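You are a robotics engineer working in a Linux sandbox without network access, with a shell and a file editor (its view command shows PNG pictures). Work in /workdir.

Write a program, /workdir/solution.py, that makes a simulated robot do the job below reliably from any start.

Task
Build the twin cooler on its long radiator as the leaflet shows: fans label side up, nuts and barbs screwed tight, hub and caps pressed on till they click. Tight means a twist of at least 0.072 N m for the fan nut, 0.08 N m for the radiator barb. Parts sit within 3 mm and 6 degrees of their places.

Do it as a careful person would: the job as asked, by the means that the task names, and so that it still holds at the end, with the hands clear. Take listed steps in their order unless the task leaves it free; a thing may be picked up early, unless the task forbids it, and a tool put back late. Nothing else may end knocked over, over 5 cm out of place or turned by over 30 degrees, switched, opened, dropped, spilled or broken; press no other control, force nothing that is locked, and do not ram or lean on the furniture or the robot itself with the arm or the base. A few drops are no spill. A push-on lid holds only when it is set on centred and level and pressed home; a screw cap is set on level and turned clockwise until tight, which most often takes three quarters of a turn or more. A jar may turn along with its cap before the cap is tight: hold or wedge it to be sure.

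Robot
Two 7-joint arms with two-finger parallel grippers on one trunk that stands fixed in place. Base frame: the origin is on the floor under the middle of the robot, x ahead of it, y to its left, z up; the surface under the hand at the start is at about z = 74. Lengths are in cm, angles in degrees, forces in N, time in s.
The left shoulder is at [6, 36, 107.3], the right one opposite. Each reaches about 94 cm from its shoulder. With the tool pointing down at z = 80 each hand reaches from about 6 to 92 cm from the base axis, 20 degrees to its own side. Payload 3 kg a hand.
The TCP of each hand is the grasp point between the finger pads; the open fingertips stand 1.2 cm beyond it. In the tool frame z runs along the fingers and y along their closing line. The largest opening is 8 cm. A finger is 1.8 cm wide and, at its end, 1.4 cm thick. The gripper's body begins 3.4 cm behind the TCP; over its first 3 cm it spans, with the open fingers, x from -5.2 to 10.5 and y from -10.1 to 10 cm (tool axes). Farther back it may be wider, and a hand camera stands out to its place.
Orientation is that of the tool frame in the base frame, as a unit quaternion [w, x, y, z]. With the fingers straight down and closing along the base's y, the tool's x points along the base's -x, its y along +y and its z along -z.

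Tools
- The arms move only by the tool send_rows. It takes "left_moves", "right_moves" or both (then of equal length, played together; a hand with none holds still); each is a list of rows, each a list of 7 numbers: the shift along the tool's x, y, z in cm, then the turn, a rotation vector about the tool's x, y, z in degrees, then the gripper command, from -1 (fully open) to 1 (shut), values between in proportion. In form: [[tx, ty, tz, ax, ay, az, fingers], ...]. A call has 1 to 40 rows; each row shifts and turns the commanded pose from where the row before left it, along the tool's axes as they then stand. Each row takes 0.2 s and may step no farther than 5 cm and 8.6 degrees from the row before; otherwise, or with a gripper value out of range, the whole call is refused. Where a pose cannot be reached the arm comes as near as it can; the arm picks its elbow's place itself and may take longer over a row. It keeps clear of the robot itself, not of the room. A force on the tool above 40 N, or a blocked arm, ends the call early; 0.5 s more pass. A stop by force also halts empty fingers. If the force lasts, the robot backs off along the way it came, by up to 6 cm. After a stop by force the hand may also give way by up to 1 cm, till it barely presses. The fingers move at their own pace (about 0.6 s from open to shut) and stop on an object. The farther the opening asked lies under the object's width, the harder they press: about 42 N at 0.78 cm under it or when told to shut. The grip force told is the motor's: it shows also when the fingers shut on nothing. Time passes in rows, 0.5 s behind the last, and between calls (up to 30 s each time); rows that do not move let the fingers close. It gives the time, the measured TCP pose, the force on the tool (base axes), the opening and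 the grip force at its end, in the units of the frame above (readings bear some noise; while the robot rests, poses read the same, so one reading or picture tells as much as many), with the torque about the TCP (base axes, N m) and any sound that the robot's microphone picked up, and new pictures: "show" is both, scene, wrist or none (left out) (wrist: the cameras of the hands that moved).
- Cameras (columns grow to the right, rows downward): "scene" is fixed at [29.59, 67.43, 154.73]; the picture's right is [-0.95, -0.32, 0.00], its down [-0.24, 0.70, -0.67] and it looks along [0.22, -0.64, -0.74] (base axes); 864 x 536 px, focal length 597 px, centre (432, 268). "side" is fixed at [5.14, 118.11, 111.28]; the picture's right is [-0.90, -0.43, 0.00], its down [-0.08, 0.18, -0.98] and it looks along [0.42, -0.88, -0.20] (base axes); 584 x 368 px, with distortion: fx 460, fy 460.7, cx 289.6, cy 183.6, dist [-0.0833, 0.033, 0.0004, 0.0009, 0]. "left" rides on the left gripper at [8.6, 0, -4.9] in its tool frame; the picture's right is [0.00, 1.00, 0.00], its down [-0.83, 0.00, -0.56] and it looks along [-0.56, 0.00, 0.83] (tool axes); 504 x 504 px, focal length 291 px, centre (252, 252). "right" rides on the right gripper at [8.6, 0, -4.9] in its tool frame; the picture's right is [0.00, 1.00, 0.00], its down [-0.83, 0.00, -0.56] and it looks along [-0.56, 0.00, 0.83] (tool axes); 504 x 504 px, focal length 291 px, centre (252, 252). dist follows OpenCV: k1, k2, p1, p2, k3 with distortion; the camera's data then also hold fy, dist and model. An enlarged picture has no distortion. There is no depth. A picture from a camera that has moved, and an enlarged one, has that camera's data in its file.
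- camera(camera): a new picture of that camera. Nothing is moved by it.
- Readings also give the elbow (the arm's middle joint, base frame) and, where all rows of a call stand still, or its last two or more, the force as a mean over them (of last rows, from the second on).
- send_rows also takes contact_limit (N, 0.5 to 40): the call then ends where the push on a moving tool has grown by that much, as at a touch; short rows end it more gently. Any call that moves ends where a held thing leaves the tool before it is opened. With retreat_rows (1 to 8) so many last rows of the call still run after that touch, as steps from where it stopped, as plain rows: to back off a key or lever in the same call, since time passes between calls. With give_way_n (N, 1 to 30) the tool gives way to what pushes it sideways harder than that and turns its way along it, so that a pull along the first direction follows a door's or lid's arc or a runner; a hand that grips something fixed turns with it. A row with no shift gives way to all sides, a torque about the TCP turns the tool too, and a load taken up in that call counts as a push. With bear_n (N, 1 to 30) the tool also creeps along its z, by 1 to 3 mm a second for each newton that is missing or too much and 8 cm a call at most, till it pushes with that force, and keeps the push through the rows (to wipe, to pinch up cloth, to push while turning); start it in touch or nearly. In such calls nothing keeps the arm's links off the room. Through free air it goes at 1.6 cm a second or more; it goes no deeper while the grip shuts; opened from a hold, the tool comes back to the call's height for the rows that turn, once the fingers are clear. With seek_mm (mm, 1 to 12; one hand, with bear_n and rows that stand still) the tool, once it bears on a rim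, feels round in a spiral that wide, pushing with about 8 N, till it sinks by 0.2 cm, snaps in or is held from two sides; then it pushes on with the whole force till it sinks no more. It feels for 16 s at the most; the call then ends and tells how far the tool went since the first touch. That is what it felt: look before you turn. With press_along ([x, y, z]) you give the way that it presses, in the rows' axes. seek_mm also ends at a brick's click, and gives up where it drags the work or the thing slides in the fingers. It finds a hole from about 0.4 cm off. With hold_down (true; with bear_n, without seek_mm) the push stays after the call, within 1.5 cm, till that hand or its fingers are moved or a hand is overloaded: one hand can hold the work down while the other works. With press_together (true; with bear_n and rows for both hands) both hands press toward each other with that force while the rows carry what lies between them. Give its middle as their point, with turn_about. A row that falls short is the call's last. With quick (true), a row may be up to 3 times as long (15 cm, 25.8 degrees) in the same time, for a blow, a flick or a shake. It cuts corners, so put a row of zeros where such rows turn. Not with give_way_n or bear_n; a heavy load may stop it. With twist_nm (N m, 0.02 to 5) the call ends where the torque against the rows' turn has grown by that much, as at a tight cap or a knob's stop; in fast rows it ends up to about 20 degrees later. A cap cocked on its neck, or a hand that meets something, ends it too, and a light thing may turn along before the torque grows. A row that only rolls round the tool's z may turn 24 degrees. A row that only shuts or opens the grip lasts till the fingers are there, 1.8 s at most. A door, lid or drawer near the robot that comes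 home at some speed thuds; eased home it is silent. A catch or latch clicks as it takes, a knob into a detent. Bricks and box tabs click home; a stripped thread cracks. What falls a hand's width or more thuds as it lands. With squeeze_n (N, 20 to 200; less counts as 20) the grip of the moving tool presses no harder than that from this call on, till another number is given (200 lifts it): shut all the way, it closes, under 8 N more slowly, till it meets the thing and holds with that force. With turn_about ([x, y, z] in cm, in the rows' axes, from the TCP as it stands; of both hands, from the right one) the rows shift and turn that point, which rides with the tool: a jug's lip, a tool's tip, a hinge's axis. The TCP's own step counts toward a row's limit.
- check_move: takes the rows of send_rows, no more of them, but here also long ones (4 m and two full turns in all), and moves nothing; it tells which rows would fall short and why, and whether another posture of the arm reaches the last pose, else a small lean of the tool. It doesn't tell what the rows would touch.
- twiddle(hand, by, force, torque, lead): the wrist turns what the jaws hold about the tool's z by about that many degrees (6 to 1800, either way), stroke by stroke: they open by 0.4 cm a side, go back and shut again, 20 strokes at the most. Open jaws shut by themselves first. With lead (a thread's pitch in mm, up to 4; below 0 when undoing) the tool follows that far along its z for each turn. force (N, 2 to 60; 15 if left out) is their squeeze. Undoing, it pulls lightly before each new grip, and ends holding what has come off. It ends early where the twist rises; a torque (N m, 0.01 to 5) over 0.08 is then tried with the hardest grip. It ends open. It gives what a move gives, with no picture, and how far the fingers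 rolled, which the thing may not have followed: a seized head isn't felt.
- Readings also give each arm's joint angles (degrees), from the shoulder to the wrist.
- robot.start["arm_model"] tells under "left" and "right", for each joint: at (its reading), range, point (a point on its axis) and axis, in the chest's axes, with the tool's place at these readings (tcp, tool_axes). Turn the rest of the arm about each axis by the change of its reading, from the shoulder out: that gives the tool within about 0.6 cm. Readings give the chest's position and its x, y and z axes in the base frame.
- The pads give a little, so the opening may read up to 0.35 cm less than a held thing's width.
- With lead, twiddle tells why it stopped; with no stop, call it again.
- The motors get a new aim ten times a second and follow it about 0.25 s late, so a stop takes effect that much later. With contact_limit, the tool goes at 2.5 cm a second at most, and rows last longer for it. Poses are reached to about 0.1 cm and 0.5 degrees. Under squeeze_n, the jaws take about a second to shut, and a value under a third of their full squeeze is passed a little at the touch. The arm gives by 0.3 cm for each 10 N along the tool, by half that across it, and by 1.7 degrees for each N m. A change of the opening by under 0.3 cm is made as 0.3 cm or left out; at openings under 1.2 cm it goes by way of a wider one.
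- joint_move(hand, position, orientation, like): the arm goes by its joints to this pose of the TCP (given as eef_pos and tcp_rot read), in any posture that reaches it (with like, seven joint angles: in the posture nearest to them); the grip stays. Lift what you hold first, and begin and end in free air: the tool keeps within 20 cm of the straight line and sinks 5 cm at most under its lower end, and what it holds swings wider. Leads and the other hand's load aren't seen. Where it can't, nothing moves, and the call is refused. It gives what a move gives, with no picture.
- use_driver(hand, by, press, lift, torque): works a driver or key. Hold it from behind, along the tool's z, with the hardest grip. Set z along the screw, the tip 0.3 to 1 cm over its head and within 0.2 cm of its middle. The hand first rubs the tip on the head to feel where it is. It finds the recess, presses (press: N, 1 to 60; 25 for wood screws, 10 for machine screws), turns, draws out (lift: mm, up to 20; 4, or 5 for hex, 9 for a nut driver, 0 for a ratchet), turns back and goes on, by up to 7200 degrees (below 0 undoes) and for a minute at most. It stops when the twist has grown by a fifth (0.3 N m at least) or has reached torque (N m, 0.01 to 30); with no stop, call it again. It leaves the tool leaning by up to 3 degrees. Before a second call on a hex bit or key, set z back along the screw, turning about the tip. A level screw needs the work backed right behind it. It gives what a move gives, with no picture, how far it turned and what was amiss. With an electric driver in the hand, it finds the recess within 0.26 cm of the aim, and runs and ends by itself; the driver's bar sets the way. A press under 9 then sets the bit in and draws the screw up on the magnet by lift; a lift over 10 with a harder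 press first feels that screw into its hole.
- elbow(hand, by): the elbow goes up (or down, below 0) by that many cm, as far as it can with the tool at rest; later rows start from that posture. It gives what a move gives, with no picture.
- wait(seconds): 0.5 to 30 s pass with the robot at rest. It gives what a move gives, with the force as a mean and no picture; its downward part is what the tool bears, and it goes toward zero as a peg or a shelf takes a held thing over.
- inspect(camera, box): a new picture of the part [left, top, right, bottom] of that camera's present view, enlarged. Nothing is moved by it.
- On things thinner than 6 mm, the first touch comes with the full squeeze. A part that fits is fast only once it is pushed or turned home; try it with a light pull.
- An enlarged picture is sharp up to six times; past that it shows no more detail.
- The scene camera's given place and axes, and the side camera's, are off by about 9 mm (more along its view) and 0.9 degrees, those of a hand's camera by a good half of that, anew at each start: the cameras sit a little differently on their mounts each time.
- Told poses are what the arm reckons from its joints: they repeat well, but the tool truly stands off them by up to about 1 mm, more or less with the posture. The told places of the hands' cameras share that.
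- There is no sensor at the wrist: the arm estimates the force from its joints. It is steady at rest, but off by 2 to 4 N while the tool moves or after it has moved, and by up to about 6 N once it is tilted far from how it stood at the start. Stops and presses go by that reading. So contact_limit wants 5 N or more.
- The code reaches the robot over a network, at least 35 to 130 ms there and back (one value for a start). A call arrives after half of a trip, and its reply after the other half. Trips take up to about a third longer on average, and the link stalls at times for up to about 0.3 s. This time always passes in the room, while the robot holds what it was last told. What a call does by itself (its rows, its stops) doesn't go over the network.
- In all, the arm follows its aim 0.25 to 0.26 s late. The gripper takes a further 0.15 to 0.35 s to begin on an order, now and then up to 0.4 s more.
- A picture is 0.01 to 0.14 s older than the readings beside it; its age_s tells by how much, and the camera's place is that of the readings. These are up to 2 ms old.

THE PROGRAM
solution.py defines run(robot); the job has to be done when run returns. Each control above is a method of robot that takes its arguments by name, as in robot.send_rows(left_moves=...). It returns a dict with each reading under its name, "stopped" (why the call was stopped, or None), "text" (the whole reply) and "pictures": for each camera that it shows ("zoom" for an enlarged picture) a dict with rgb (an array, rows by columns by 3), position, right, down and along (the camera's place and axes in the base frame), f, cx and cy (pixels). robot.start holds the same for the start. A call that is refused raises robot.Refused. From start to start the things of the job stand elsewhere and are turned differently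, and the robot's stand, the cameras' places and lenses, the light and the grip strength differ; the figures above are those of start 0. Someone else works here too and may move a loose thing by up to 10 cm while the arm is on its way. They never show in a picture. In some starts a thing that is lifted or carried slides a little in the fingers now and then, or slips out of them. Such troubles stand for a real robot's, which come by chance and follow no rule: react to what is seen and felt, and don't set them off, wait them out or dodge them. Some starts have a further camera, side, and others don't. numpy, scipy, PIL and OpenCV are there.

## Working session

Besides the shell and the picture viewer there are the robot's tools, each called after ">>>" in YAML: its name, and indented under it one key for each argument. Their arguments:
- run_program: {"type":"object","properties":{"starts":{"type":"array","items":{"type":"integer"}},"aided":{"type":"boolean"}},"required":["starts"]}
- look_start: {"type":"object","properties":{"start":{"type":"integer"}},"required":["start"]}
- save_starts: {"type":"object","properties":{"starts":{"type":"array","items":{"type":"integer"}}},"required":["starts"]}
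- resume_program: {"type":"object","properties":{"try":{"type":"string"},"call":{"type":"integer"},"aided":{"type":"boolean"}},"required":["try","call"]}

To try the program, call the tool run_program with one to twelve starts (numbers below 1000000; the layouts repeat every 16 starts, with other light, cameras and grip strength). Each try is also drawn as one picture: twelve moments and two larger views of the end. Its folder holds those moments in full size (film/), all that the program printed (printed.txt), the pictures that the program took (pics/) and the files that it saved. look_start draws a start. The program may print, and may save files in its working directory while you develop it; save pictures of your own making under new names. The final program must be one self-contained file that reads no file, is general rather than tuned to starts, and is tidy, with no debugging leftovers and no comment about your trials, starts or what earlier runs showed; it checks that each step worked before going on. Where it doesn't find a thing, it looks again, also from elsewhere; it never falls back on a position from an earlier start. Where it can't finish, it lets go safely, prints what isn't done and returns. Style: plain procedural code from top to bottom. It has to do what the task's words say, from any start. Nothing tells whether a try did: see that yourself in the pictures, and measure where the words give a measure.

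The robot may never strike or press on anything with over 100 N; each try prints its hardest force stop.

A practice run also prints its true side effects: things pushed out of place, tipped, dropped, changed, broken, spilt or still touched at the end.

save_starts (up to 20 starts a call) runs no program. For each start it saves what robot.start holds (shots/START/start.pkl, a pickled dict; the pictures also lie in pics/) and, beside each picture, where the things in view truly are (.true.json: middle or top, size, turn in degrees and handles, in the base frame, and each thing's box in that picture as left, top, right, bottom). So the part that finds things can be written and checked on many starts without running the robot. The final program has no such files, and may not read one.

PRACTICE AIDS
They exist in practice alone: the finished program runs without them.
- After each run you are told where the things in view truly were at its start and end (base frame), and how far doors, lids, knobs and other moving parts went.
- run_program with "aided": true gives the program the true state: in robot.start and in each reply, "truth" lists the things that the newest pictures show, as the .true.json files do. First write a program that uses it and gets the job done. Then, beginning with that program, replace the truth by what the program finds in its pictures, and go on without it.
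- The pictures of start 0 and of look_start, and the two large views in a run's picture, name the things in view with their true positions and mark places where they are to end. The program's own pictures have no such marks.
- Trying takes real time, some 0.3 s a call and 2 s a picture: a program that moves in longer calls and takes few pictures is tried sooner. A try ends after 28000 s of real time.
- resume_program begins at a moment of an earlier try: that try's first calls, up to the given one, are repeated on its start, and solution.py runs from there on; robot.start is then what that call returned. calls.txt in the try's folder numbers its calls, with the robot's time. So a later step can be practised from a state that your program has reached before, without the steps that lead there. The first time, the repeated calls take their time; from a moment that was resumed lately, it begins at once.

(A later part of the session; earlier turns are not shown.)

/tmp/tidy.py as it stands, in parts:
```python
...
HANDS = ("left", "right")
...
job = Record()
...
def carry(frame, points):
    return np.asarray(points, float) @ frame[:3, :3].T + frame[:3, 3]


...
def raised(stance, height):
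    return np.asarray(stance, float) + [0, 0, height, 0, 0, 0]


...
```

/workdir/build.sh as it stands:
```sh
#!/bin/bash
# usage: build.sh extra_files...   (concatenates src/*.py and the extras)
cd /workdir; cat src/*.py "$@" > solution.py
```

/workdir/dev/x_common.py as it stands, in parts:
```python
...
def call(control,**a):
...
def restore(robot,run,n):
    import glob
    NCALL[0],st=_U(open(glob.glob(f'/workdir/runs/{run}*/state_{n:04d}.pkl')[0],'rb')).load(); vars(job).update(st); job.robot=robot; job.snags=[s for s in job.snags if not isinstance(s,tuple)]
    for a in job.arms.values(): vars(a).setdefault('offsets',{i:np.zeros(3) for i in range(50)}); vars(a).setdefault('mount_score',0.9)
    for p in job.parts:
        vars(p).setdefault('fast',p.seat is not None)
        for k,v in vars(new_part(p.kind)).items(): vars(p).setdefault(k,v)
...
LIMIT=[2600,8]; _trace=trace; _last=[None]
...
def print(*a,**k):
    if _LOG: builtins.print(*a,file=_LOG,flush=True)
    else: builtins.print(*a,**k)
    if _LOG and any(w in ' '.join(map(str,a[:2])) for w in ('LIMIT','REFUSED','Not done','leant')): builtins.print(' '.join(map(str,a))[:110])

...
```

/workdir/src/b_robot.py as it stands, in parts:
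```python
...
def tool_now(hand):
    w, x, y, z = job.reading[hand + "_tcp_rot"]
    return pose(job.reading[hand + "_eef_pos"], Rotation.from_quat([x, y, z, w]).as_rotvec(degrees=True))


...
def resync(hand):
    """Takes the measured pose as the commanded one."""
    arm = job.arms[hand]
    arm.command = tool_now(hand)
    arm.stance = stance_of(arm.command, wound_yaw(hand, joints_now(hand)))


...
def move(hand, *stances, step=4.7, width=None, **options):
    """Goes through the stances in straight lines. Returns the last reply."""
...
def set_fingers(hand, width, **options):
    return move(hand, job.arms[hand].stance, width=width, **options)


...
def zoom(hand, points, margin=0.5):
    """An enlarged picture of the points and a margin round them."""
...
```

View /workdir/runs/032_start160/film.png

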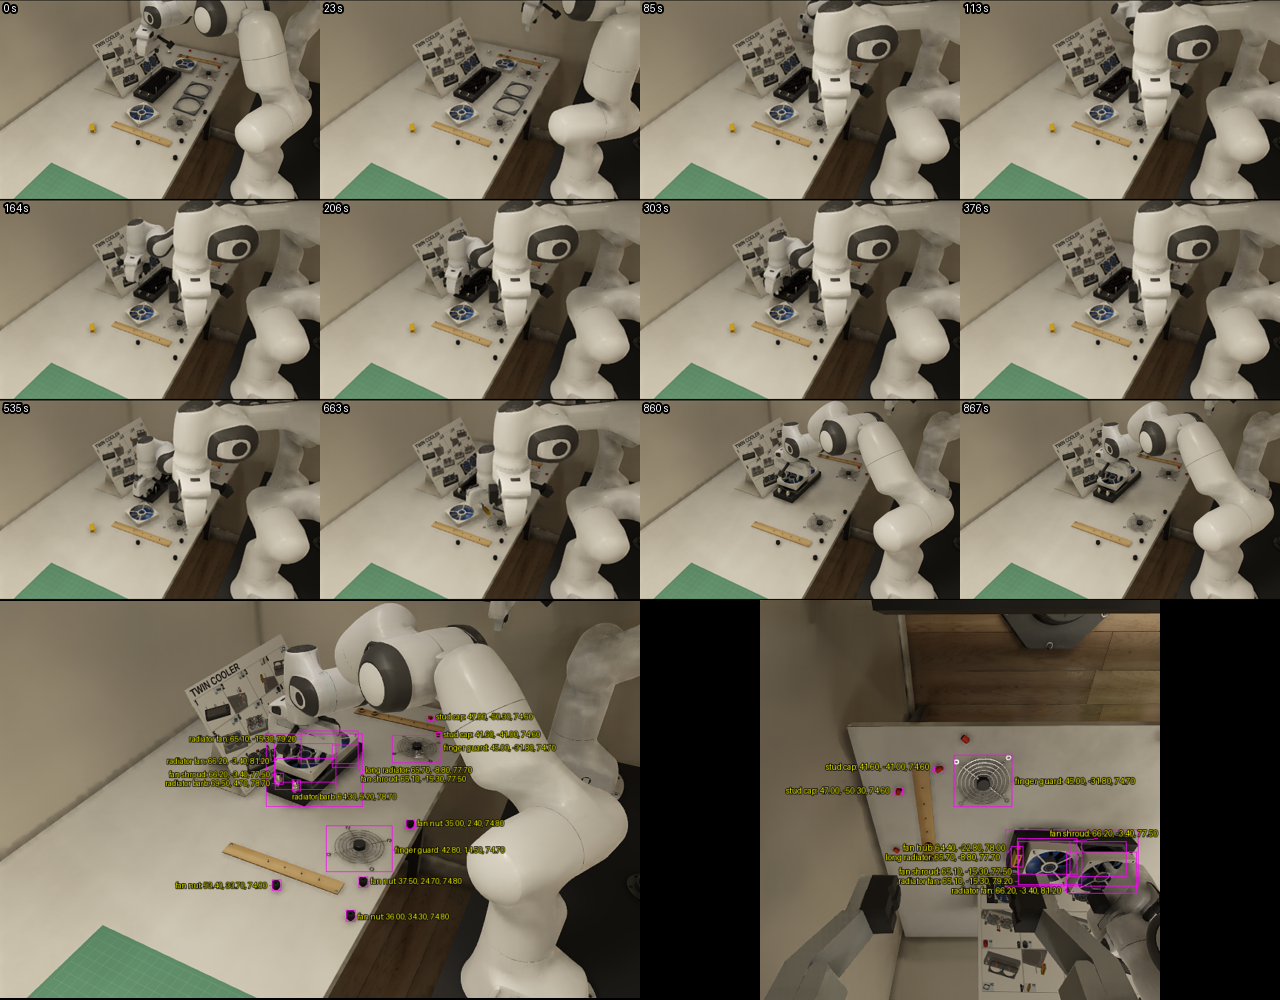

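```bash
cd /workdir; cat > dev/p_fan.py <<'E'
def wake(robot):
    restore(robot,'030_start160',491); job.reading=robot.start
    for h in HANDS: resync(h)
def fans():
    t=call('camera',camera='scene').get('truth') or []
    t=t if isinstance(t,list) else t.get('things',t)
    return ' '.join(str(x['centre']) for x in t if x['name'].endswith(('radiator fan','long radiator')))
def say(n,r,hand='left'): print('DEV LIMIT',n,(tool_now(hand)[:3,3]-Z0).round(2),r[hand+'_ft_force'],r[hand+'_wrist_torque'],bool(r['stopped'])); print('DEV LIMIT    ',fans())
def build():
    global Z0
    hand='left'; arm=job.arms[hand]; arm.fingers=1.0; Z0=tool_now(hand)[:3,3]-[0,0,2.07]
    for F in (16,24,32):
        r=move(hand,raised(arm.stance,-2.6),contact_limit=F); say(F,r)
        if tool_now(hand)[2,3]-Z0[2]<0.2: break
    raise SystemExit
E
./build.sh dev/x_common.py dev/p_fan.py
```

```text
(no output)
```

>>> resume_program:
  try: "runs/030_start160"
  call: 529
  aided: true

```text
start 160: the program ran to its end; ended at 865 s after 6 calls; force stops 0; side effects: radiator fan is still touched; picture: runs/033_start160/film.png
truly, at the start (base frame, cm): long radiator middle [65.5, -8.8, 77.7], turned 85.0 degrees; fan shroud middle [44.3, 0.3, 74.5], turned -93.0 degrees; radiator fan middle [60.9, 17.5, 75.2], turned -116.0 degrees; finger guard middle [42.8, 14.5, 74.7], turned -90.0 degrees; fan shroud middle [44.7, -13.7, 74.5], turned -91.0 degrees; radiator fan middle [60.3, -33.3, 75.2], turned -90.0 degrees; finger guard middle [45.0, -31.8, 74.7], turned -85.0 degrees; radiator barb middle [76.8, -45.9, 75.0], turned -64.0 degrees; radiator barb middle [40.3, -49.4, 75.0], turned 165.0 degrees; fan hub middle [76.2, 35.1, 74.8], turned 88.0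 degrees; fan nut middle [37.5, 24.7, 74.8], turned -51.0 degrees; fan nut middle [36.0, 34.3, 74.8], turned -175.0 degrees; fan nut middle [53.4, 33.7, 74.8], turned 62.0 degrees; fan nut middle [35.0, 2.4, 74.8], turned 173.0 degrees; stud cap middle [41.6, -41.0, 74.6], turned 123.0 degrees; stud cap middle [47.0, -50.3, 74.6], turned -30.0 degrees
truly, at the end (base frame, cm): long radiator middle [65.8, -8.8, 77.7], turned 85.0 degrees; fan shroud middle [65.2, -15.4, 77.5], turned -95.0 degrees; radiator fan middle [66.3, -3.4, 81.1], turned -95.0 degrees; finger guard middle [42.8, 14.5, 74.7], turned -90.0 degrees; fan shroud middle [66.3, -3.4, 77.5], turned -96.0 degrees; radiator fan middle [65.2, -15.4, 79.2], turned -95.0 degrees; finger guard middle [45.0, -31.8, 74.7], turned -85.0 degrees; radiator barb middle [69.7, 4.7, 78.7], turned -59.0 degrees; radiator barb middle [64.5, 5.1, 78.7], turned -120.0 degrees; fan hub middle [64.5, -22.9, 78.0], turned 85.0 degrees; fan nut middle [37.5, 24.7, 74.8], turned -51.0 degrees; fan nut middle [36.0, 34.3, 74.8], turned -175.0 degrees; fan nut middle [53.4, 33.7, 74.8], turned 62.0 degrees; fan nut middle [35.0, 2.4, 74.8], turned 173.0 degrees; stud cap middle [41.6, -41.0, 74.6], turned 123.0 degrees; stud cap middle [47.0, -50.3, 74.6], turned -30.0 degrees
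DEV LIMIT 16 [ 0.02 -0.01  1.95] [0.4, 0.3, 1.4] [0.12, 0.01, -0.02] True
DEV LIMIT     [65.7, -8.7, 77.7] [66.2, -3.3, 81.3] [65.1, -15.3, 79.2]
DEV LIMIT 24 [ 0.09 -0.08  1.83] [0.3, -0.3, 1.4] [0.1, -0.12, -0.06] True
DEV LIMIT     [65.8, -8.8, 77.7] [66.2, -3.4, 81.1] [65.2, -15.3, 79.2]
DEV LIMIT 32 [ 0.17 -0.11  1.85] [-3.0, 1.4, 1.5] [-0.03, -0.32, -0.2] True
DEV LIMIT     [65.8, -8.8, 77.7] [66.3, -3.4, 81.1] [65.2, -15.4, 79.2]
```

```bash
cd /workdir; python3 - <<'E'
p='/workdir/dev/p_fan.py'; s=open(p).read()
s=s[:s.index("    for F in (16")]+'''    away=job.radiator[:3,0]; s0=arm.stance.copy(); print('DEV LIMIT away',away)
    r=move(hand,raised(s0,0.6),contact_limit=5); say('up',r)
    r=move(hand,raised(s0,0.6)+[*(0.3*away),0,0,0]); say('aside',r)
    r=move(hand,raised(s0,-2.5)+[*(0.3*away),0,0,0],contact_limit=9); say('down',r)
    if tool_now(hand)[2,3]-Z0[2]>0.3:
        s1=arm.stance.copy()
        for k in (1,2):
            r=move(hand,raised(s1,k)); say('lift',r)
    raise SystemExit
'''
open(p,'w').write(s)
E
./build.sh dev/x_common.py dev/p_fan.py
```

```text
(no output)
```

>>> resume_program:
  try: "runs/030_start160"
  call: 529
  aided: true

```text
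start 160: the program ran to its end; ended at 866 s after 10 calls; force stops 0; side effects: radiator fan is still touched; picture: runs/034_start160/film.png
truly, at the start (base frame, cm): long radiator middle [65.5, -8.8, 77.7], turned 85.0 degrees; fan shroud middle [44.3, 0.3, 74.5], turned -93.0 degrees; radiator fan middle [60.9, 17.5, 75.2], turned -116.0 degrees; finger guard middle [42.8, 14.5, 74.7], turned -90.0 degrees; fan shroud middle [44.7, -13.7, 74.5], turned -91.0 degrees; radiator fan middle [60.3, -33.3, 75.2], turned -90.0 degrees; finger guard middle [45.0, -31.8, 74.7], turned -85.0 degrees; radiator barb middle [76.8, -45.9, 75.0], turned -64.0 degrees; radiator barb middle [40.3, -49.4, 75.0], turned 165.0 degrees; fan hub middle [76.2, 35.1, 74.8], turned 88.0 degrees; fan nut middle [37.5, 24.7, 74.8], turned -51.0 degrees; fan nut middle [36.0, 34.3, 74.8], turned -175.0 degrees; fan nut middle [53.4, 33.7, 74.8], turned 62.0 degrees; fan nut middle [35.0, 2.4, 74.8], turned 173.0 degrees; stud cap middle [41.6, -41.0, 74.6], turned 123.0 degrees; stud cap middle [47.0, -50.3, 74.6], turned -30.0 degrees
truly, at the end (base frame, cm): long radiator middle [65.7, -8.1, 79.1], turned 85.0 degrees; fan shroud middle [65.1, -14.6, 78.3], turned -95.0 degrees; radiator fan middle [66.1, -3.0, 83.1], turned -95.0 degrees; finger guard middle [42.8, 14.5, 74.7], turned -90.0 degrees; fan shroud middle [66.2, -2.7, 79.4], turned -95.0 degrees; radiator fan middle [65.1, -14.8, 80.0], turned -95.0 degrees; finger guard middle [45.0, -31.8, 74.7], turned -85.0 degrees; radiator barb middle [69.4, 5.2, 81.3], turned -59.0 degrees; radiator barb middle [64.3, 5.7, 81.3], turned -120.0 degrees; fan hub middle [64.5, -22.2, 78.1], turned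 85.0 degrees; fan nut middle [37.5, 24.7, 74.8], turned -51.0 degrees; fan nut middle [36.0, 34.3, 74.8], turned -175.0 degrees; fan nut middle [53.4, 33.7, 74.8], turned 62.0 degrees; fan nut middle [35.0, 2.4, 74.8], turned 173.0 degrees; stud cap middle [41.6, -41.0, 74.6], turned 123.0 degrees; stud cap middle [47.0, -50.3, 74.6], turned -30.0 degrees
DEV LIMIT away [0.086 0.996 0.001]
DEV LIMIT up [-0.03 -0.06  2.79] [1.8, 0.2, 0.0] [0.25, 0.05, -0.15] False
DEV LIMIT     [65.6, -8.7, 77.7] [66.1, -3.3, 82.1] [65.1, -15.2, 79.2]
DEV LIMIT aside [-0.04  0.08  2.78] [0.2, -3.0, -0.4] [0.18, 0.06, -0.14] False
DEV LIMIT     [65.6, -8.7, 77.7] [66.1, -3.2, 82.1] [65.1, -15.2, 79.2]
DEV LIMIT down [-0.05  0.04  1.84] [2.1, -3.8, 2.8] [0.3, 0.89, -0.31] True
DEV LIMIT     [65.6, -8.7, 77.7] [66.1, -3.3, 81.2] [65.1, -15.3, 79.2]
DEV LIMIT lift [-0.02  0.3   2.5 ] [-0.4, 0.5, -8.3] [0.25, -0.06, -0.23] False
DEV LIMIT     [65.7, -8.4, 78.2] [66.1, -3.1, 81.9] [65.1, -15.0, 79.5]
DEV LIMIT lift [-0.01  0.16  3.78] [0.6, -3.1, -7.6] [0.35, -0.03, -0.19] False
DEV LIMIT     [65.7, -8.1, 79.1] [66.1, -3.0, 83.1] [65.1, -14.8, 80.0]
```

```bash
cd /workdir; python3 - <<'E'
p='/workdir/dev/p_fan.py'; s=open(p).read()
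s=s[:s.index("    away=")]+'''    s0=arm.stance.copy()
    r=set_fingers(hand,5); r=call('wait',seconds=1); say('open',r)
    if '81.' in fans():
        set_fingers(hand,0); r=move(hand,raised(s0,0.6),contact_limit=5); say('up',r)
        r=set_fingers(hand,5); r=call('wait',seconds=1); say('open',r)
    if '81.' in fans() or '82.' in fans():
        r=move(hand,raised(s0,5)); say('clear',r)
        ims=[]
        for at in ((0.75,5.25),(0.75,-5.25),(11.25,5.25),(11.25,-5.25)):
            v=zoom(hand,carry(job.radiator,[(*at,8.5)]),1.5); ims.append(cv2.resize(v.rgb,(420,420)))
        cv2.imwrite('holes.png',np.hstack(ims)[...,::-1])
    raise SystemExit
'''
open(p,'w').write(s)
E
./build.sh dev/x_common.py dev/p_fan.py
```

```text
(no output)
```

>>> resume_program:
  try: "runs/030_start160"
  call: 529
  aided: true

```text
start 160: the program ran to its end; ended at 871 s after 17 calls; force stops 0; side effects: none; picture: runs/035_start160/film.png
truly, at the start (base frame, cm): long radiator middle [65.5, -8.8, 77.7], turned 85.0 degrees; fan shroud middle [44.3, 0.3, 74.5], turned -93.0 degrees; radiator fan middle [60.9, 17.5, 75.2], turned -116.0 degrees; finger guard middle [42.8, 14.5, 74.7], turned -90.0 degrees; fan shroud middle [44.7, -13.7, 74.5], turned -91.0 degrees; radiator fan middle [60.3, -33.3, 75.2], turned -90.0 degrees; finger guard middle [45.0, -31.8, 74.7], turned -85.0 degrees; radiator barb middle [76.8, -45.9, 75.0], turned -64.0 degrees; radiator barb middle [40.3, -49.4, 75.0], turned 165.0 degrees; fan hub middle [76.2, 35.1, 74.8], turned 88.0 degrees; fan nut middle [37.5, 24.7, 74.8], turned -51.0 degrees; fan nut middle [36.0, 34.3, 74.8], turned -175.0 degrees; fan nut middle [53.4, 33.7, 74.8], turned 62.0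 degrees; fan nut middle [35.0, 2.4, 74.8], turned 173.0 degrees; stud cap middle [41.6, -41.0, 74.6], turned 123.0 degrees; stud cap middle [47.0, -50.3, 74.6], turned -30.0 degrees
truly, at the end (base frame, cm): long radiator middle [65.6, -8.7, 77.7], turned 85.0 degrees; fan shroud middle [65.0, -15.2, 77.5], turned -95.0 degrees; radiator fan middle [66.1, -3.2, 81.2], turned -95.0 degrees; finger guard middle [42.8, 14.5, 74.7], turned -90.0 degrees; fan shroud middle [66.1, -3.3, 77.5], turned -95.0 degrees; radiator fan middle [65.1, -15.2, 79.2], turned -95.0 degrees; finger guard middle [45.0, -31.8, 74.7], turned -85.0 degrees; radiator barb middle [69.4, 4.9, 78.7], turned -59.0 degrees; radiator barb middle [64.2, 5.3, 78.7], turned -120.0 degrees; fan hub middle [64.4, -22.7, 78.0], turned 85.0 degrees; fan nut middle [37.5, 24.7, 74.8], turned -51.0 degrees; fan nut middle [36.0, 34.3, 74.8], turned -175.0 degrees; fan nut middle [53.4, 33.7, 74.8], turned 62.0 degrees; fan nut middle [35.0, 2.4, 74.8], turned 173.0 degrees; stud cap middle [41.6, -41.0, 74.6], turned 123.0 degrees; stud cap middle [47.0, -50.3, 74.6], turned -30.0 degrees
DEV LIMIT open [-0.02 -0.1   2.14] [0.9, 0.8, 3.0] [0.02, 0.05, -0.02] False
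DEV LIMIT     [65.6, -8.7, 77.7] [66.1, -3.3, 81.2] [65.1, -15.2, 79.2]
DEV LIMIT up [-0.07 -0.07  2.15] [-0.9, 0.3, 3.6] [0.28, 0.24, -0.19] True
DEV LIMIT     [65.6, -8.7, 77.7] [66.1, -3.2, 81.2] [65.1, -15.2, 79.2]
DEV LIMIT open [-0.06 -0.08  2.15] [0.6, -1.3, 2.9] [0.24, 0.08, -0.1] False
DEV LIMIT     [65.6, -8.7, 77.7] [66.1, -3.2, 81.2] [65.1, -15.2, 79.2]
DEV LIMIT clear [-0.03  0.01  7.07] [1.9, -1.7, 0.7] [0.13, 0.12, -0.17] False
DEV LIMIT     [65.6, -8.7, 77.7] [66.1, -3.2, 81.2] [65.1, -15.2, 79.2]
```

```bash
cd /workdir; wc -l src/*.py; cat src/i_fit.py
```

```text
    92 src/a_head.py
   157 src/b_robot.py
   244 src/c_fit.py
   173 src/d_parts.py
   337 src/e_room.py
   263 src/f_survey.py
   381 src/g_look.py
   325 src/h_handle.py
   253 src/i_fit.py
  2225 total
# ---------------------------------------------------------------- fitting the parts

def seatings(hand, kind, seat, grip, floor):
    """The ways round in which a held part can go on its seat, the best first, each with its stance.

    arc: how far the hand can turn clockwise from there."""
    turns = np.arange(0, 360, kind.period or 10)
    seats = [seat @ flat(0, 0, 0, turn) for turn in turns]
    stances = unwound(hand, [stance_of(job.radiator @ way @ inverse(grip), 0) for way in seats])
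    width = kind.span + 1.0
    costs = strain(hand, stances, width, floor)
    arcs = np.array([10 * np.argmin(np.append(np.isfinite(np.roll(costs[::-1], index + 1)), False)) - 10 for index in range(len(turns))])
    costs += 0.3 * strain(hand, stances + [0, 0, CRUISE - TABLE - seat[2, 3], 0, 0, 0], width, floor)
    if kind in (BARB, NUT):
        costs += np.where(arcs < 30, np.inf, np.maximum(0, 130 - arcs) / 25)
    if kind is FAN:
        costs += 2 * np.abs(np.sin(np.radians(stances[:, 3] - bearing(job.radiator[:3, 0]))))
    return [Record(seat=seats[index], stance=stances[index], arc=arcs[index], cost=costs[index], click=False)
            for index in np.argsort(costs) if np.isfinite(costs[index])]


def usual_grips(kind):
    """How a part sits in the tool frame when it is to be fitted, by the side to which it hangs."""
    base = flat(0, 0, TABLE)
    return {choice.side: inverse(tool_pose(choice.stance)) @ base for choice in standing_grips(kind, base) if choice.use == "fit"}


def hands_for(kind, seat, floor):
    """The (hand, side) pairs that can fit a part on a seat with ease, the best first."""
    costs = {(hand, side): way.cost for hand, (side, grip) in product(HANDS, usual_grips(kind).items())
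             for way in seatings(hand, kind, seat, grip, floor)[:1]}
    if not costs:
        job.stale = True
        raise Setback(f"the {kind.name}'s place is out of reach")
    return [pair for pair in sorted(costs, key=costs.get) if costs[pair] < min(costs.values()) + 2.2]


def seat_stance(hand, seat):
    arm = job.arms[hand]
    return stance_of(job.radiator @ seat @ inverse(arm.held.grip), arm.stance[3])


def above_seat(hand, seat):
    """How high the held part is over its seat."""
    return (tool_now(hand) @ job.arms[hand].held.grip)[2, 3] - (job.radiator @ seat)[2, 3]


def approach(hand, seat):
    """Brings the held part high over its seat, following the radiator if that was moved. Returns the way round."""
    part = job.arms[hand].held
    for _ in range(3):
        ways = seatings(hand, part.kind, seat, part.grip, ground())
        if not ways:
            break
        travel(hand, raised(cruising(hand, ways[0].stance), 1.0))
        feel_grip(hand)
        if measure_radiator(hand, seat):
            return ways[0]
        find_radiator()
    raise Setback(f"the {part.kind.name} could not be brought over its place")


def line_up(hand, seat, height):
    """Lowers the held part to a height over its seat and measures both again. Returns the stance that seats it."""
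    glide(hand, raised(seat_stance(hand, seat), height), contact_limit=12)
    feel_grip(hand)
    if not measure_radiator(hand, seat):
        raise Setback("the radiator is not where it was")
    stance = seat_stance(hand, seat)
    glide(hand, raised(stance, height - 0.5))
    return stance


def set_on(hand, way):
    """Lowers the held part till it bears on its seat or on the thread or pins there, feeling round if it misses."""
    arm, seat, kind = job.arms[hand], way.seat, job.arms[hand].held.kind
    height, force = (STUD_TOP - seat[2, 3] + 0.9, 9) if kind.period == 90 else (1.8, 6)
    for _ in range(4):
        way.stance = line_up(hand, seat, height)
        way.click = clicked(move(hand, raised(way.stance, -0.4), contact_limit=force))
        check_hold(hand)
        trace("set on", kind.name, above_seat(hand, seat), way.click, job.reading[hand + "_ft_force"])
        if kind.entry <= above_seat(hand, seat) < height - 0.7 and kind is not SHROUD and not way.click:
            way.click = clicked(move(hand, arm.stance, bear_n=10, seek_mm=2.5))
            resync(hand)
            check_hold(hand)
            trace("sought", above_seat(hand, seat), arm.stance - way.stance, extra(job.reading)[2:])
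            job.radiator = pose([*(arm.stance - way.stance)[:2], 0]) @ job.radiator
            way.stance = seat_stance(hand, seat)
        if above_seat(hand, seat) < kind.entry or (way.click and kind in (HUB, CAP)):
            return
    raise Setback(f"the {kind.name} did not go on")


def return_to(part):
    """Grips a part again that was left on its seat before it was fast. Returns the hand and the way round."""
    kind, seat = part.kind, part.seat
    find_radiator()
    part.frame, part.seat, part.astray = place_of(part), None, True
    hand, side = hands_for(kind, seat, ground(part))[0]
    views = study(hand, part)
    part.seat = seat_under(hand, part)
    ways = seatings(hand, kind, seat, usual_grips(kind)[side], ground(part))
    if part_on(kind, seat) is not part or not ways:
        raise Setback(f"the {kind.name} is not on its seat")
    choice = grip_choice(ways[0].stance + [*(part.frame - place_of(part))[:3, 3], 0, 0, 0], kind.span, 0, "fit")
    choice.hand = hand
    take(part, views, choice)
    return hand, ways[0]


def in_place(hand, part, within):
    """Whether a part that was just let go of is seen to sit on its seat."""
    kind = part.kind
    measure_radiator(hand, part.seat, 2)
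    view = look(hand) if kind.period == 90 else zoom_on(hand, part)
    frame, score = best_of(refine([view], kind.form, pose(UP * lift) @ place_of(part), [0.07, 0.07, 0.3, 2, 2, 1], 0.25,
                                  lambda view: things_in(view, part))[::-1] for lift in (0, 0.4))[::-1]
    beside, above, angle = misfit(kind, part.seat, frame)
    trace("fitted", kind.name, score, beside, above, angle, view=view, form=kind.form, frame=frame)
    return score > 0.7 * kind.least and np.hypot(beside, above) < within and angle < (2.5 if kind.period == 90 else 6)


def clicked(reply):
    return any(line.startswith("heard") and ("snap" in line or "click" in line) for line in reply["text"].splitlines())


def slide_on(hand, way):
    """Lets a shroud, fan or guard down on its seat. Tells whether it then lies flat in its place."""
    part = job.arms[hand].held
    let_go(hand)
    if not in_place(hand, part, 0.4):
        part.seat, part.astray = None, True
    return part.seat is not None


def screw_on(hand, way):
    """Turns a barb in its port or a nut on its stud. Tells whether it got tight."""
    arm, kind = job.arms[hand], job.arms[hand].held.kind
    centred = np.r_[(job.radiator @ way.seat)[:2, 3], way.stance[2:4], 0, 0]
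    stroke, stops = int(np.clip(way.arc - 10, 30, 150)), 0
    left = min(kind.turns, above_seat(hand, way.seat) / kind.pitch + 1)
    for _ in range(round(720 * kind.turns / stroke) + 8):
        reply = call("twiddle", hand=hand, by=stroke, force=25, torque=0.13 if left > -1.5 else 0.1, lead=10 * kind.pitch)
        resync(hand)
        arm.fingers = 1 - opening(hand) / 4
        left -= reply["fingers rolled"] / 360
        stops = stops + 1 if "torque asked for" in (reply["stopped"] or "") else 0
        trace("twiddle", left, reply["stopped"], reply["strokes"], arm.stance - centred, opening(hand))
        if opening(hand) < 1.0 or length((arm.stance - centred)[:2]) > 0.6 or (stops > 1 and reply["fingers rolled"] < 25):
            break
        if not any(move(hand, raised(centred, kind.pitch * max(0, left)), contact_limit=15)["arrived"] for _ in range(3)):
            break
    let_go(hand)
    return stops > 1 and left < 0.4 * kind.turns + 0.5


def press_on(hand, way):
    """Presses the hub on its pins or a cap on its stud. Tells whether it clicked or is seen to be home."""
    part = job.arms[hand].held
    for force in (24, 32, 32):
        way.click = way.click or clicked(move(hand, raised(way.stance, -1.2), contact_limit=force, step=0.2))
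        trace("pressed", way.click, above_seat(hand, way.seat), job.reading[hand + "_ft_force"])
    let_go(hand)
    return way.click or in_place(hand, part, 0.2)


def fit(kind, seat, fasten):
    part = part_on(kind, seat)
    if part is None:
        hand = fetch(kind, seat)
        part, way = job.arms[hand].held, approach(hand, seat)
        trace("way", hand, way.stance, way.arc, way.cost)
        set_on(hand, way)
    else:
        hand, way = return_to(part)
    part.seat = way.seat
    part.fast = fasten(hand, way)
    if not part.fast:
        raise Setback(f"the {kind.name} is not fast in its place")


# ---------------------------------------------------------------- the job

STEPS = ((BARB, screw_on), (HUB, press_on), (SHROUD, slide_on), (FAN, slide_on), (GUARD, slide_on),
         (NUT, screw_on), (CAP, press_on))


def filled(kind, seat):
    part = part_on(kind, seat)
    return part is not None and part.fast


def attempt(action, *arguments):
    """Does something. Tells whether it went through, and prints why not."""
    try:
        action(*arguments)
    except (Setback, job.robot.Refused) as setback:
        trace("SETBACK", setback)
        return False
    return True


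def free_hand(hand):
    """Lifts a hand out of whatever it is among, draws it in if the arm is stretched, and sets down what it holds."""
    arm = job.arms[hand]
    if arm.held is not None and arm.held.seat is not None:
        let_go(hand)
    if not arm.parked:
        up = cruising(hand, arm.stance)
        feel_way(hand, up, contact_limit=15)
        if joints_now(hand)[3] < 45:
            feel_way(hand, up + [*(5 * unit((shoulder(hand) - up[:3]) * [1, 1, 0])), 0, 0, 0], contact_limit=12)
    attempt(check_hold, hand)
    if arm.held is not None:
        put_down(hand, [])


def lower_and_let_go(hand):
    """Sets the held part down on whatever is under it."""
    stance = job.arms[hand].stance
    move(hand, raised(stance, TABLE - stance[2]), contact_limit=6)
    let_go(hand)


def build():
    """Fits all parts in the leaflet's order, with some tries for each. Ends at the first one that cannot be fitted."""
    for kind, fasten in STEPS:
        for seat in kind.seats:
            for _ in range(12):
                if not filled(kind, seat): checkpoint("fit")
                if filled(kind, seat) or attempt(fit, kind, seat, fasten):
                    break
                for hand in HANDS:
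                    any(attempt(free_hand, hand) for _ in range(3))
                    if job.arms[hand].held is not None:
                        return
            if not filled(kind, seat):
                return


def run(robot):
    wake(robot)
    build()
    for hand in HANDS:
        if job.arms[hand].held is not None:
            attempt(lower_and_let_go, hand)
    for hand in sorted(HANDS, key=lambda hand: job.arms[hand].parked):
        attempt(park, hand)
    for kind, _ in STEPS:
        missing = sum(not filled(kind, seat) for seat in kind.seats)
        if missing:
            print(f"Not done: {missing} of {kind.count} of the {kind.name}s not fitted.")
```

View /workdir/runs/035_start160/holes.png

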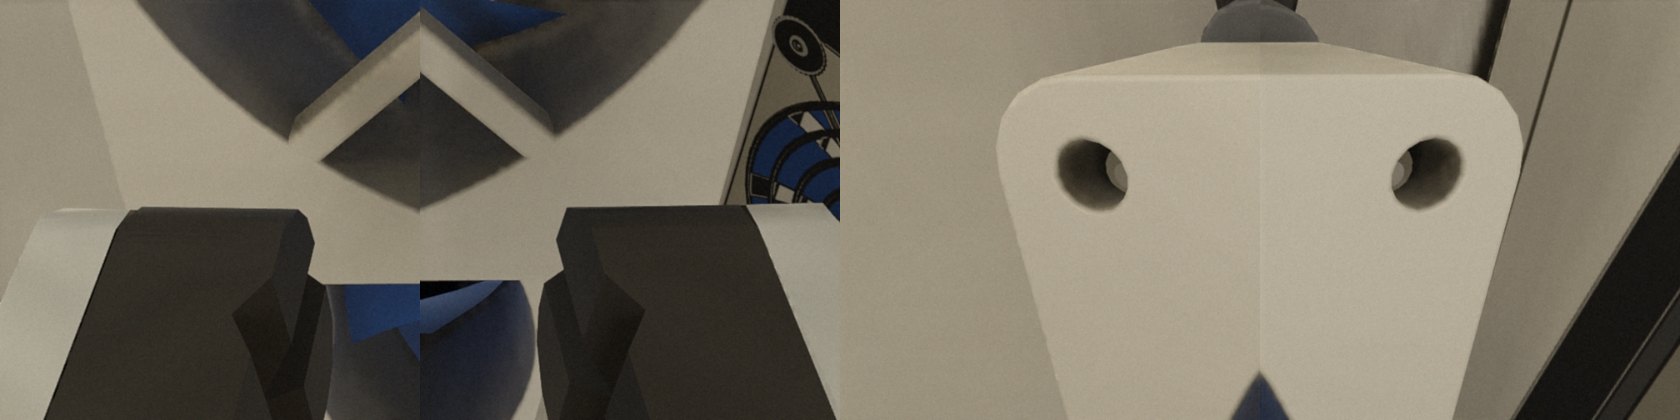

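```bash
cd /workdir; cat dev/p_fan.py; cat dev/x_common.py; cat dev/res.py; cat build.sh
```

```text
def wake(robot):
    restore(robot,'030_start160',491); job.reading=robot.start
    for h in HANDS: resync(h)
def fans():
    t=call('camera',camera='scene').get('truth') or []
    t=t if isinstance(t,list) else t.get('things',t)
    return ' '.join(str(x['centre']) for x in t if x['name'].endswith(('radiator fan','long radiator')))
def say(n,r,hand='left'): print('DEV LIMIT',n,(tool_now(hand)[:3,3]-Z0).round(2),r[hand+'_ft_force'],r[hand+'_wrist_torque'],bool(r['stopped'])); print('DEV LIMIT    ',fans())
def build():
    global Z0
    hand='left'; arm=job.arms[hand]; arm.fingers=1.0; Z0=tool_now(hand)[:3,3]-[0,0,2.07]
    s0=arm.stance.copy()
    r=set_fingers(hand,5); r=call('wait',seconds=1); say('open',r)
    if '81.' in fans():
        set_fingers(hand,0); r=move(hand,raised(s0,0.6),contact_limit=5); say('up',r)
        r=set_fingers(hand,5); r=call('wait',seconds=1); say('open',r)
    if '81.' in fans() or '82.' in fans():
        r=move(hand,raised(s0,5)); say('clear',r)
        ims=[]
        for at in ((0.75,5.25),(0.75,-5.25),(11.25,5.25),(11.25,-5.25)):
            v=zoom(hand,carry(job.radiator,[(*at,8.5)]),1.5); ims.append(cv2.resize(v.rgb,(420,420)))
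        cv2.imwrite('holes.png',np.hstack(ims)[...,::-1])
    raise SystemExit
import pickle, time, os
np.set_printoptions(precision=3, suppress=True, linewidth=170)
NCALL=[0]; NPIC=[0]
_call=call
def call(control,**a):
    NCALL[0]+=1
    r=_call(control,**a)
    if 'right_elbow' in r and getattr(job,'corner',None) is not None:
        e=r['right_elbow'][1]-job.corner[1,3]
        if e<13.0: trace('ELBOW',control,e,joints_now('right'),tool_now('right')[:3,3])
    t=[l for l in r.get('text','').split('\n') if 'leant' in l or 'crack' in l or 'passed its limit' in l]
    if t: trace('HARD',control,t[0][:120],'L',joints_now('left'),'R',joints_now('right'))
    return r
KINDS_={k.name:k for k in (RADIATOR,BARB,HUB,SHROUD,FAN,GUARD,NUT,CAP)}
class _P(pickle.Pickler):
    def persistent_id(self,o): return next((n for n,k in KINDS_.items() if o is k),None)
class _U(pickle.Unpickler):
    def persistent_load(self,n): return KINDS_[n]
def checkpoint(name,**more):
    job.more=more
    with open(f'state_{NCALL[0]:04d}.pkl','wb') as f: _P(f).dump((NCALL[0],{k:v for k,v in vars(job).items() if k!='robot'}))
    trace('checkpoint',name)
def restore(robot,run,n):
    import glob
    NCALL[0],st=_U(open(glob.glob(f'/workdir/runs/{run}*/state_{n:04d}.pkl')[0],'rb')).load(); vars(job).update(st); job.robot=robot; job.snags=[s for s in job.snags if not isinstance(s,tuple)]
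    for a in job.arms.values(): vars(a).setdefault('offsets',{i:np.zeros(3) for i in range(50)}); vars(a).setdefault('mount_score',0.9)
    for p in job.parts:
        vars(p).setdefault('fast',p.seat is not None)
        for k,v in vars(new_part(p.kind)).items(): vars(p).setdefault(k,v)
def keep_log(views,ahead):
    pack=lambda V:[{**{k:x for k,x in vars(v).items() if k not in('free','tones','held')},'rgb':cv2.imencode('.png',v.rgb)[1]} for v in V]
    pickle.dump((pack(views),pack(ahead),{h:a.mount for h,a in job.arms.items()}),open(f'survey_{NCALL[0]:04d}.pkl','wb'))
def six(F): return np.r_[F[:3,3],turn_of(F)]
def trace(*a,view=None,form=None,frame=None,but=None):
    print(f'[{NCALL[0]}]',*[round(float(x),3) if isinstance(x,(float,np.floating)) else x for x in a],flush=True)
    if view is not None:
        im=(255*(view.rgb/255.)**0.7).astype(np.uint8)
        if frame is not None:
            for p in outline(view,form,frame,things_in(view,but) if but is not None else fingers_in(view),spacing=8).pixels: cv2.circle(im,tuple(np.round(p*16).astype(int).tolist()),13,(0,255,0),-1,cv2.LINE_AA,4)
        cv2.putText(im,f'{NCALL[0]} {a[0]}',(3,16),0,0.6,(255,0,255),2)
        NPIC[0]+=1; cv2.imwrite(f'v{NCALL[0]:04d}_{NPIC[0]%10}{a[0]}.jpg',im[...,::-1])
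def report(r,hand,*a): trace(*a,(r['stopped'] or '')[:70],'tcp',tool_now(hand)[:3,3],'F',np.array(r[hand+'_ft_force']),'w',opening(hand),[l for l in r['text'].split('\n') if 'sound' in l.lower() or 'click' in l.lower()])

def extra(r): return [l for l in r['text'].split('\n') if not l.startswith(('left_','right_','chest'))]
START=int(os.getcwd().split('start')[-1]) if '_start' in os.getcwd() else 0
LIMIT=[2600,8]; _trace=trace; _last=[None]
def trace(*a,**k):
    if a[0]=='SETBACK': LIMIT[1]-=1
    if NCALL[0]>LIMIT[0] or LIMIT[1]<0: print('DEV LIMIT'); raise SystemExit
    _trace(*a,**k)
import builtins, atexit
_LOG=open('log.txt','a') if '_start' in os.getcwd() else None
def print(*a,**k):
    if _LOG: builtins.print(*a,file=_LOG,flush=True)
    else: builtins.print(*a,**k)
    if _LOG and any(w in ' '.join(map(str,a[:2])) for w in ('LIMIT','REFUSED','Not done','leant')): builtins.print(' '.join(map(str,a))[:110])

def note_search(part,point,views,found):
    found=sorted(found,key=lambda f:-f[0])
    trace('near',part.kind.name,point,[(round(s,2),middle_of(part.kind,f).round(1).tolist(),round(lean(f))) for s,f in found[:3]],view=views[0] if views else None,form=part.kind.form,frame=found[0][1] if found else None)
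    if _LOG:
        V=[{**{k:x for k,x in vars(v).items() if k not in('free','tones','held')},'rgb':cv2.imencode('.png',v.rgb)[1]} for v in views]
        with open(f'near_{NCALL[0]:04d}.pkl','wb') as f: _P(f).dump((part,point,V,{k:v for k,v in vars(job).items() if k!='robot'}))
def wake(robot):
    restore(robot,*RESUME); job.reading=robot.start
    for h in HANDS: resync(h)
    PREP()
PREP=lambda:None
#!/bin/bash
# usage: build.sh extra_files...   (concatenates src/*.py and the extras)
cd /workdir; cat src/*.py "$@" > solution.py
```

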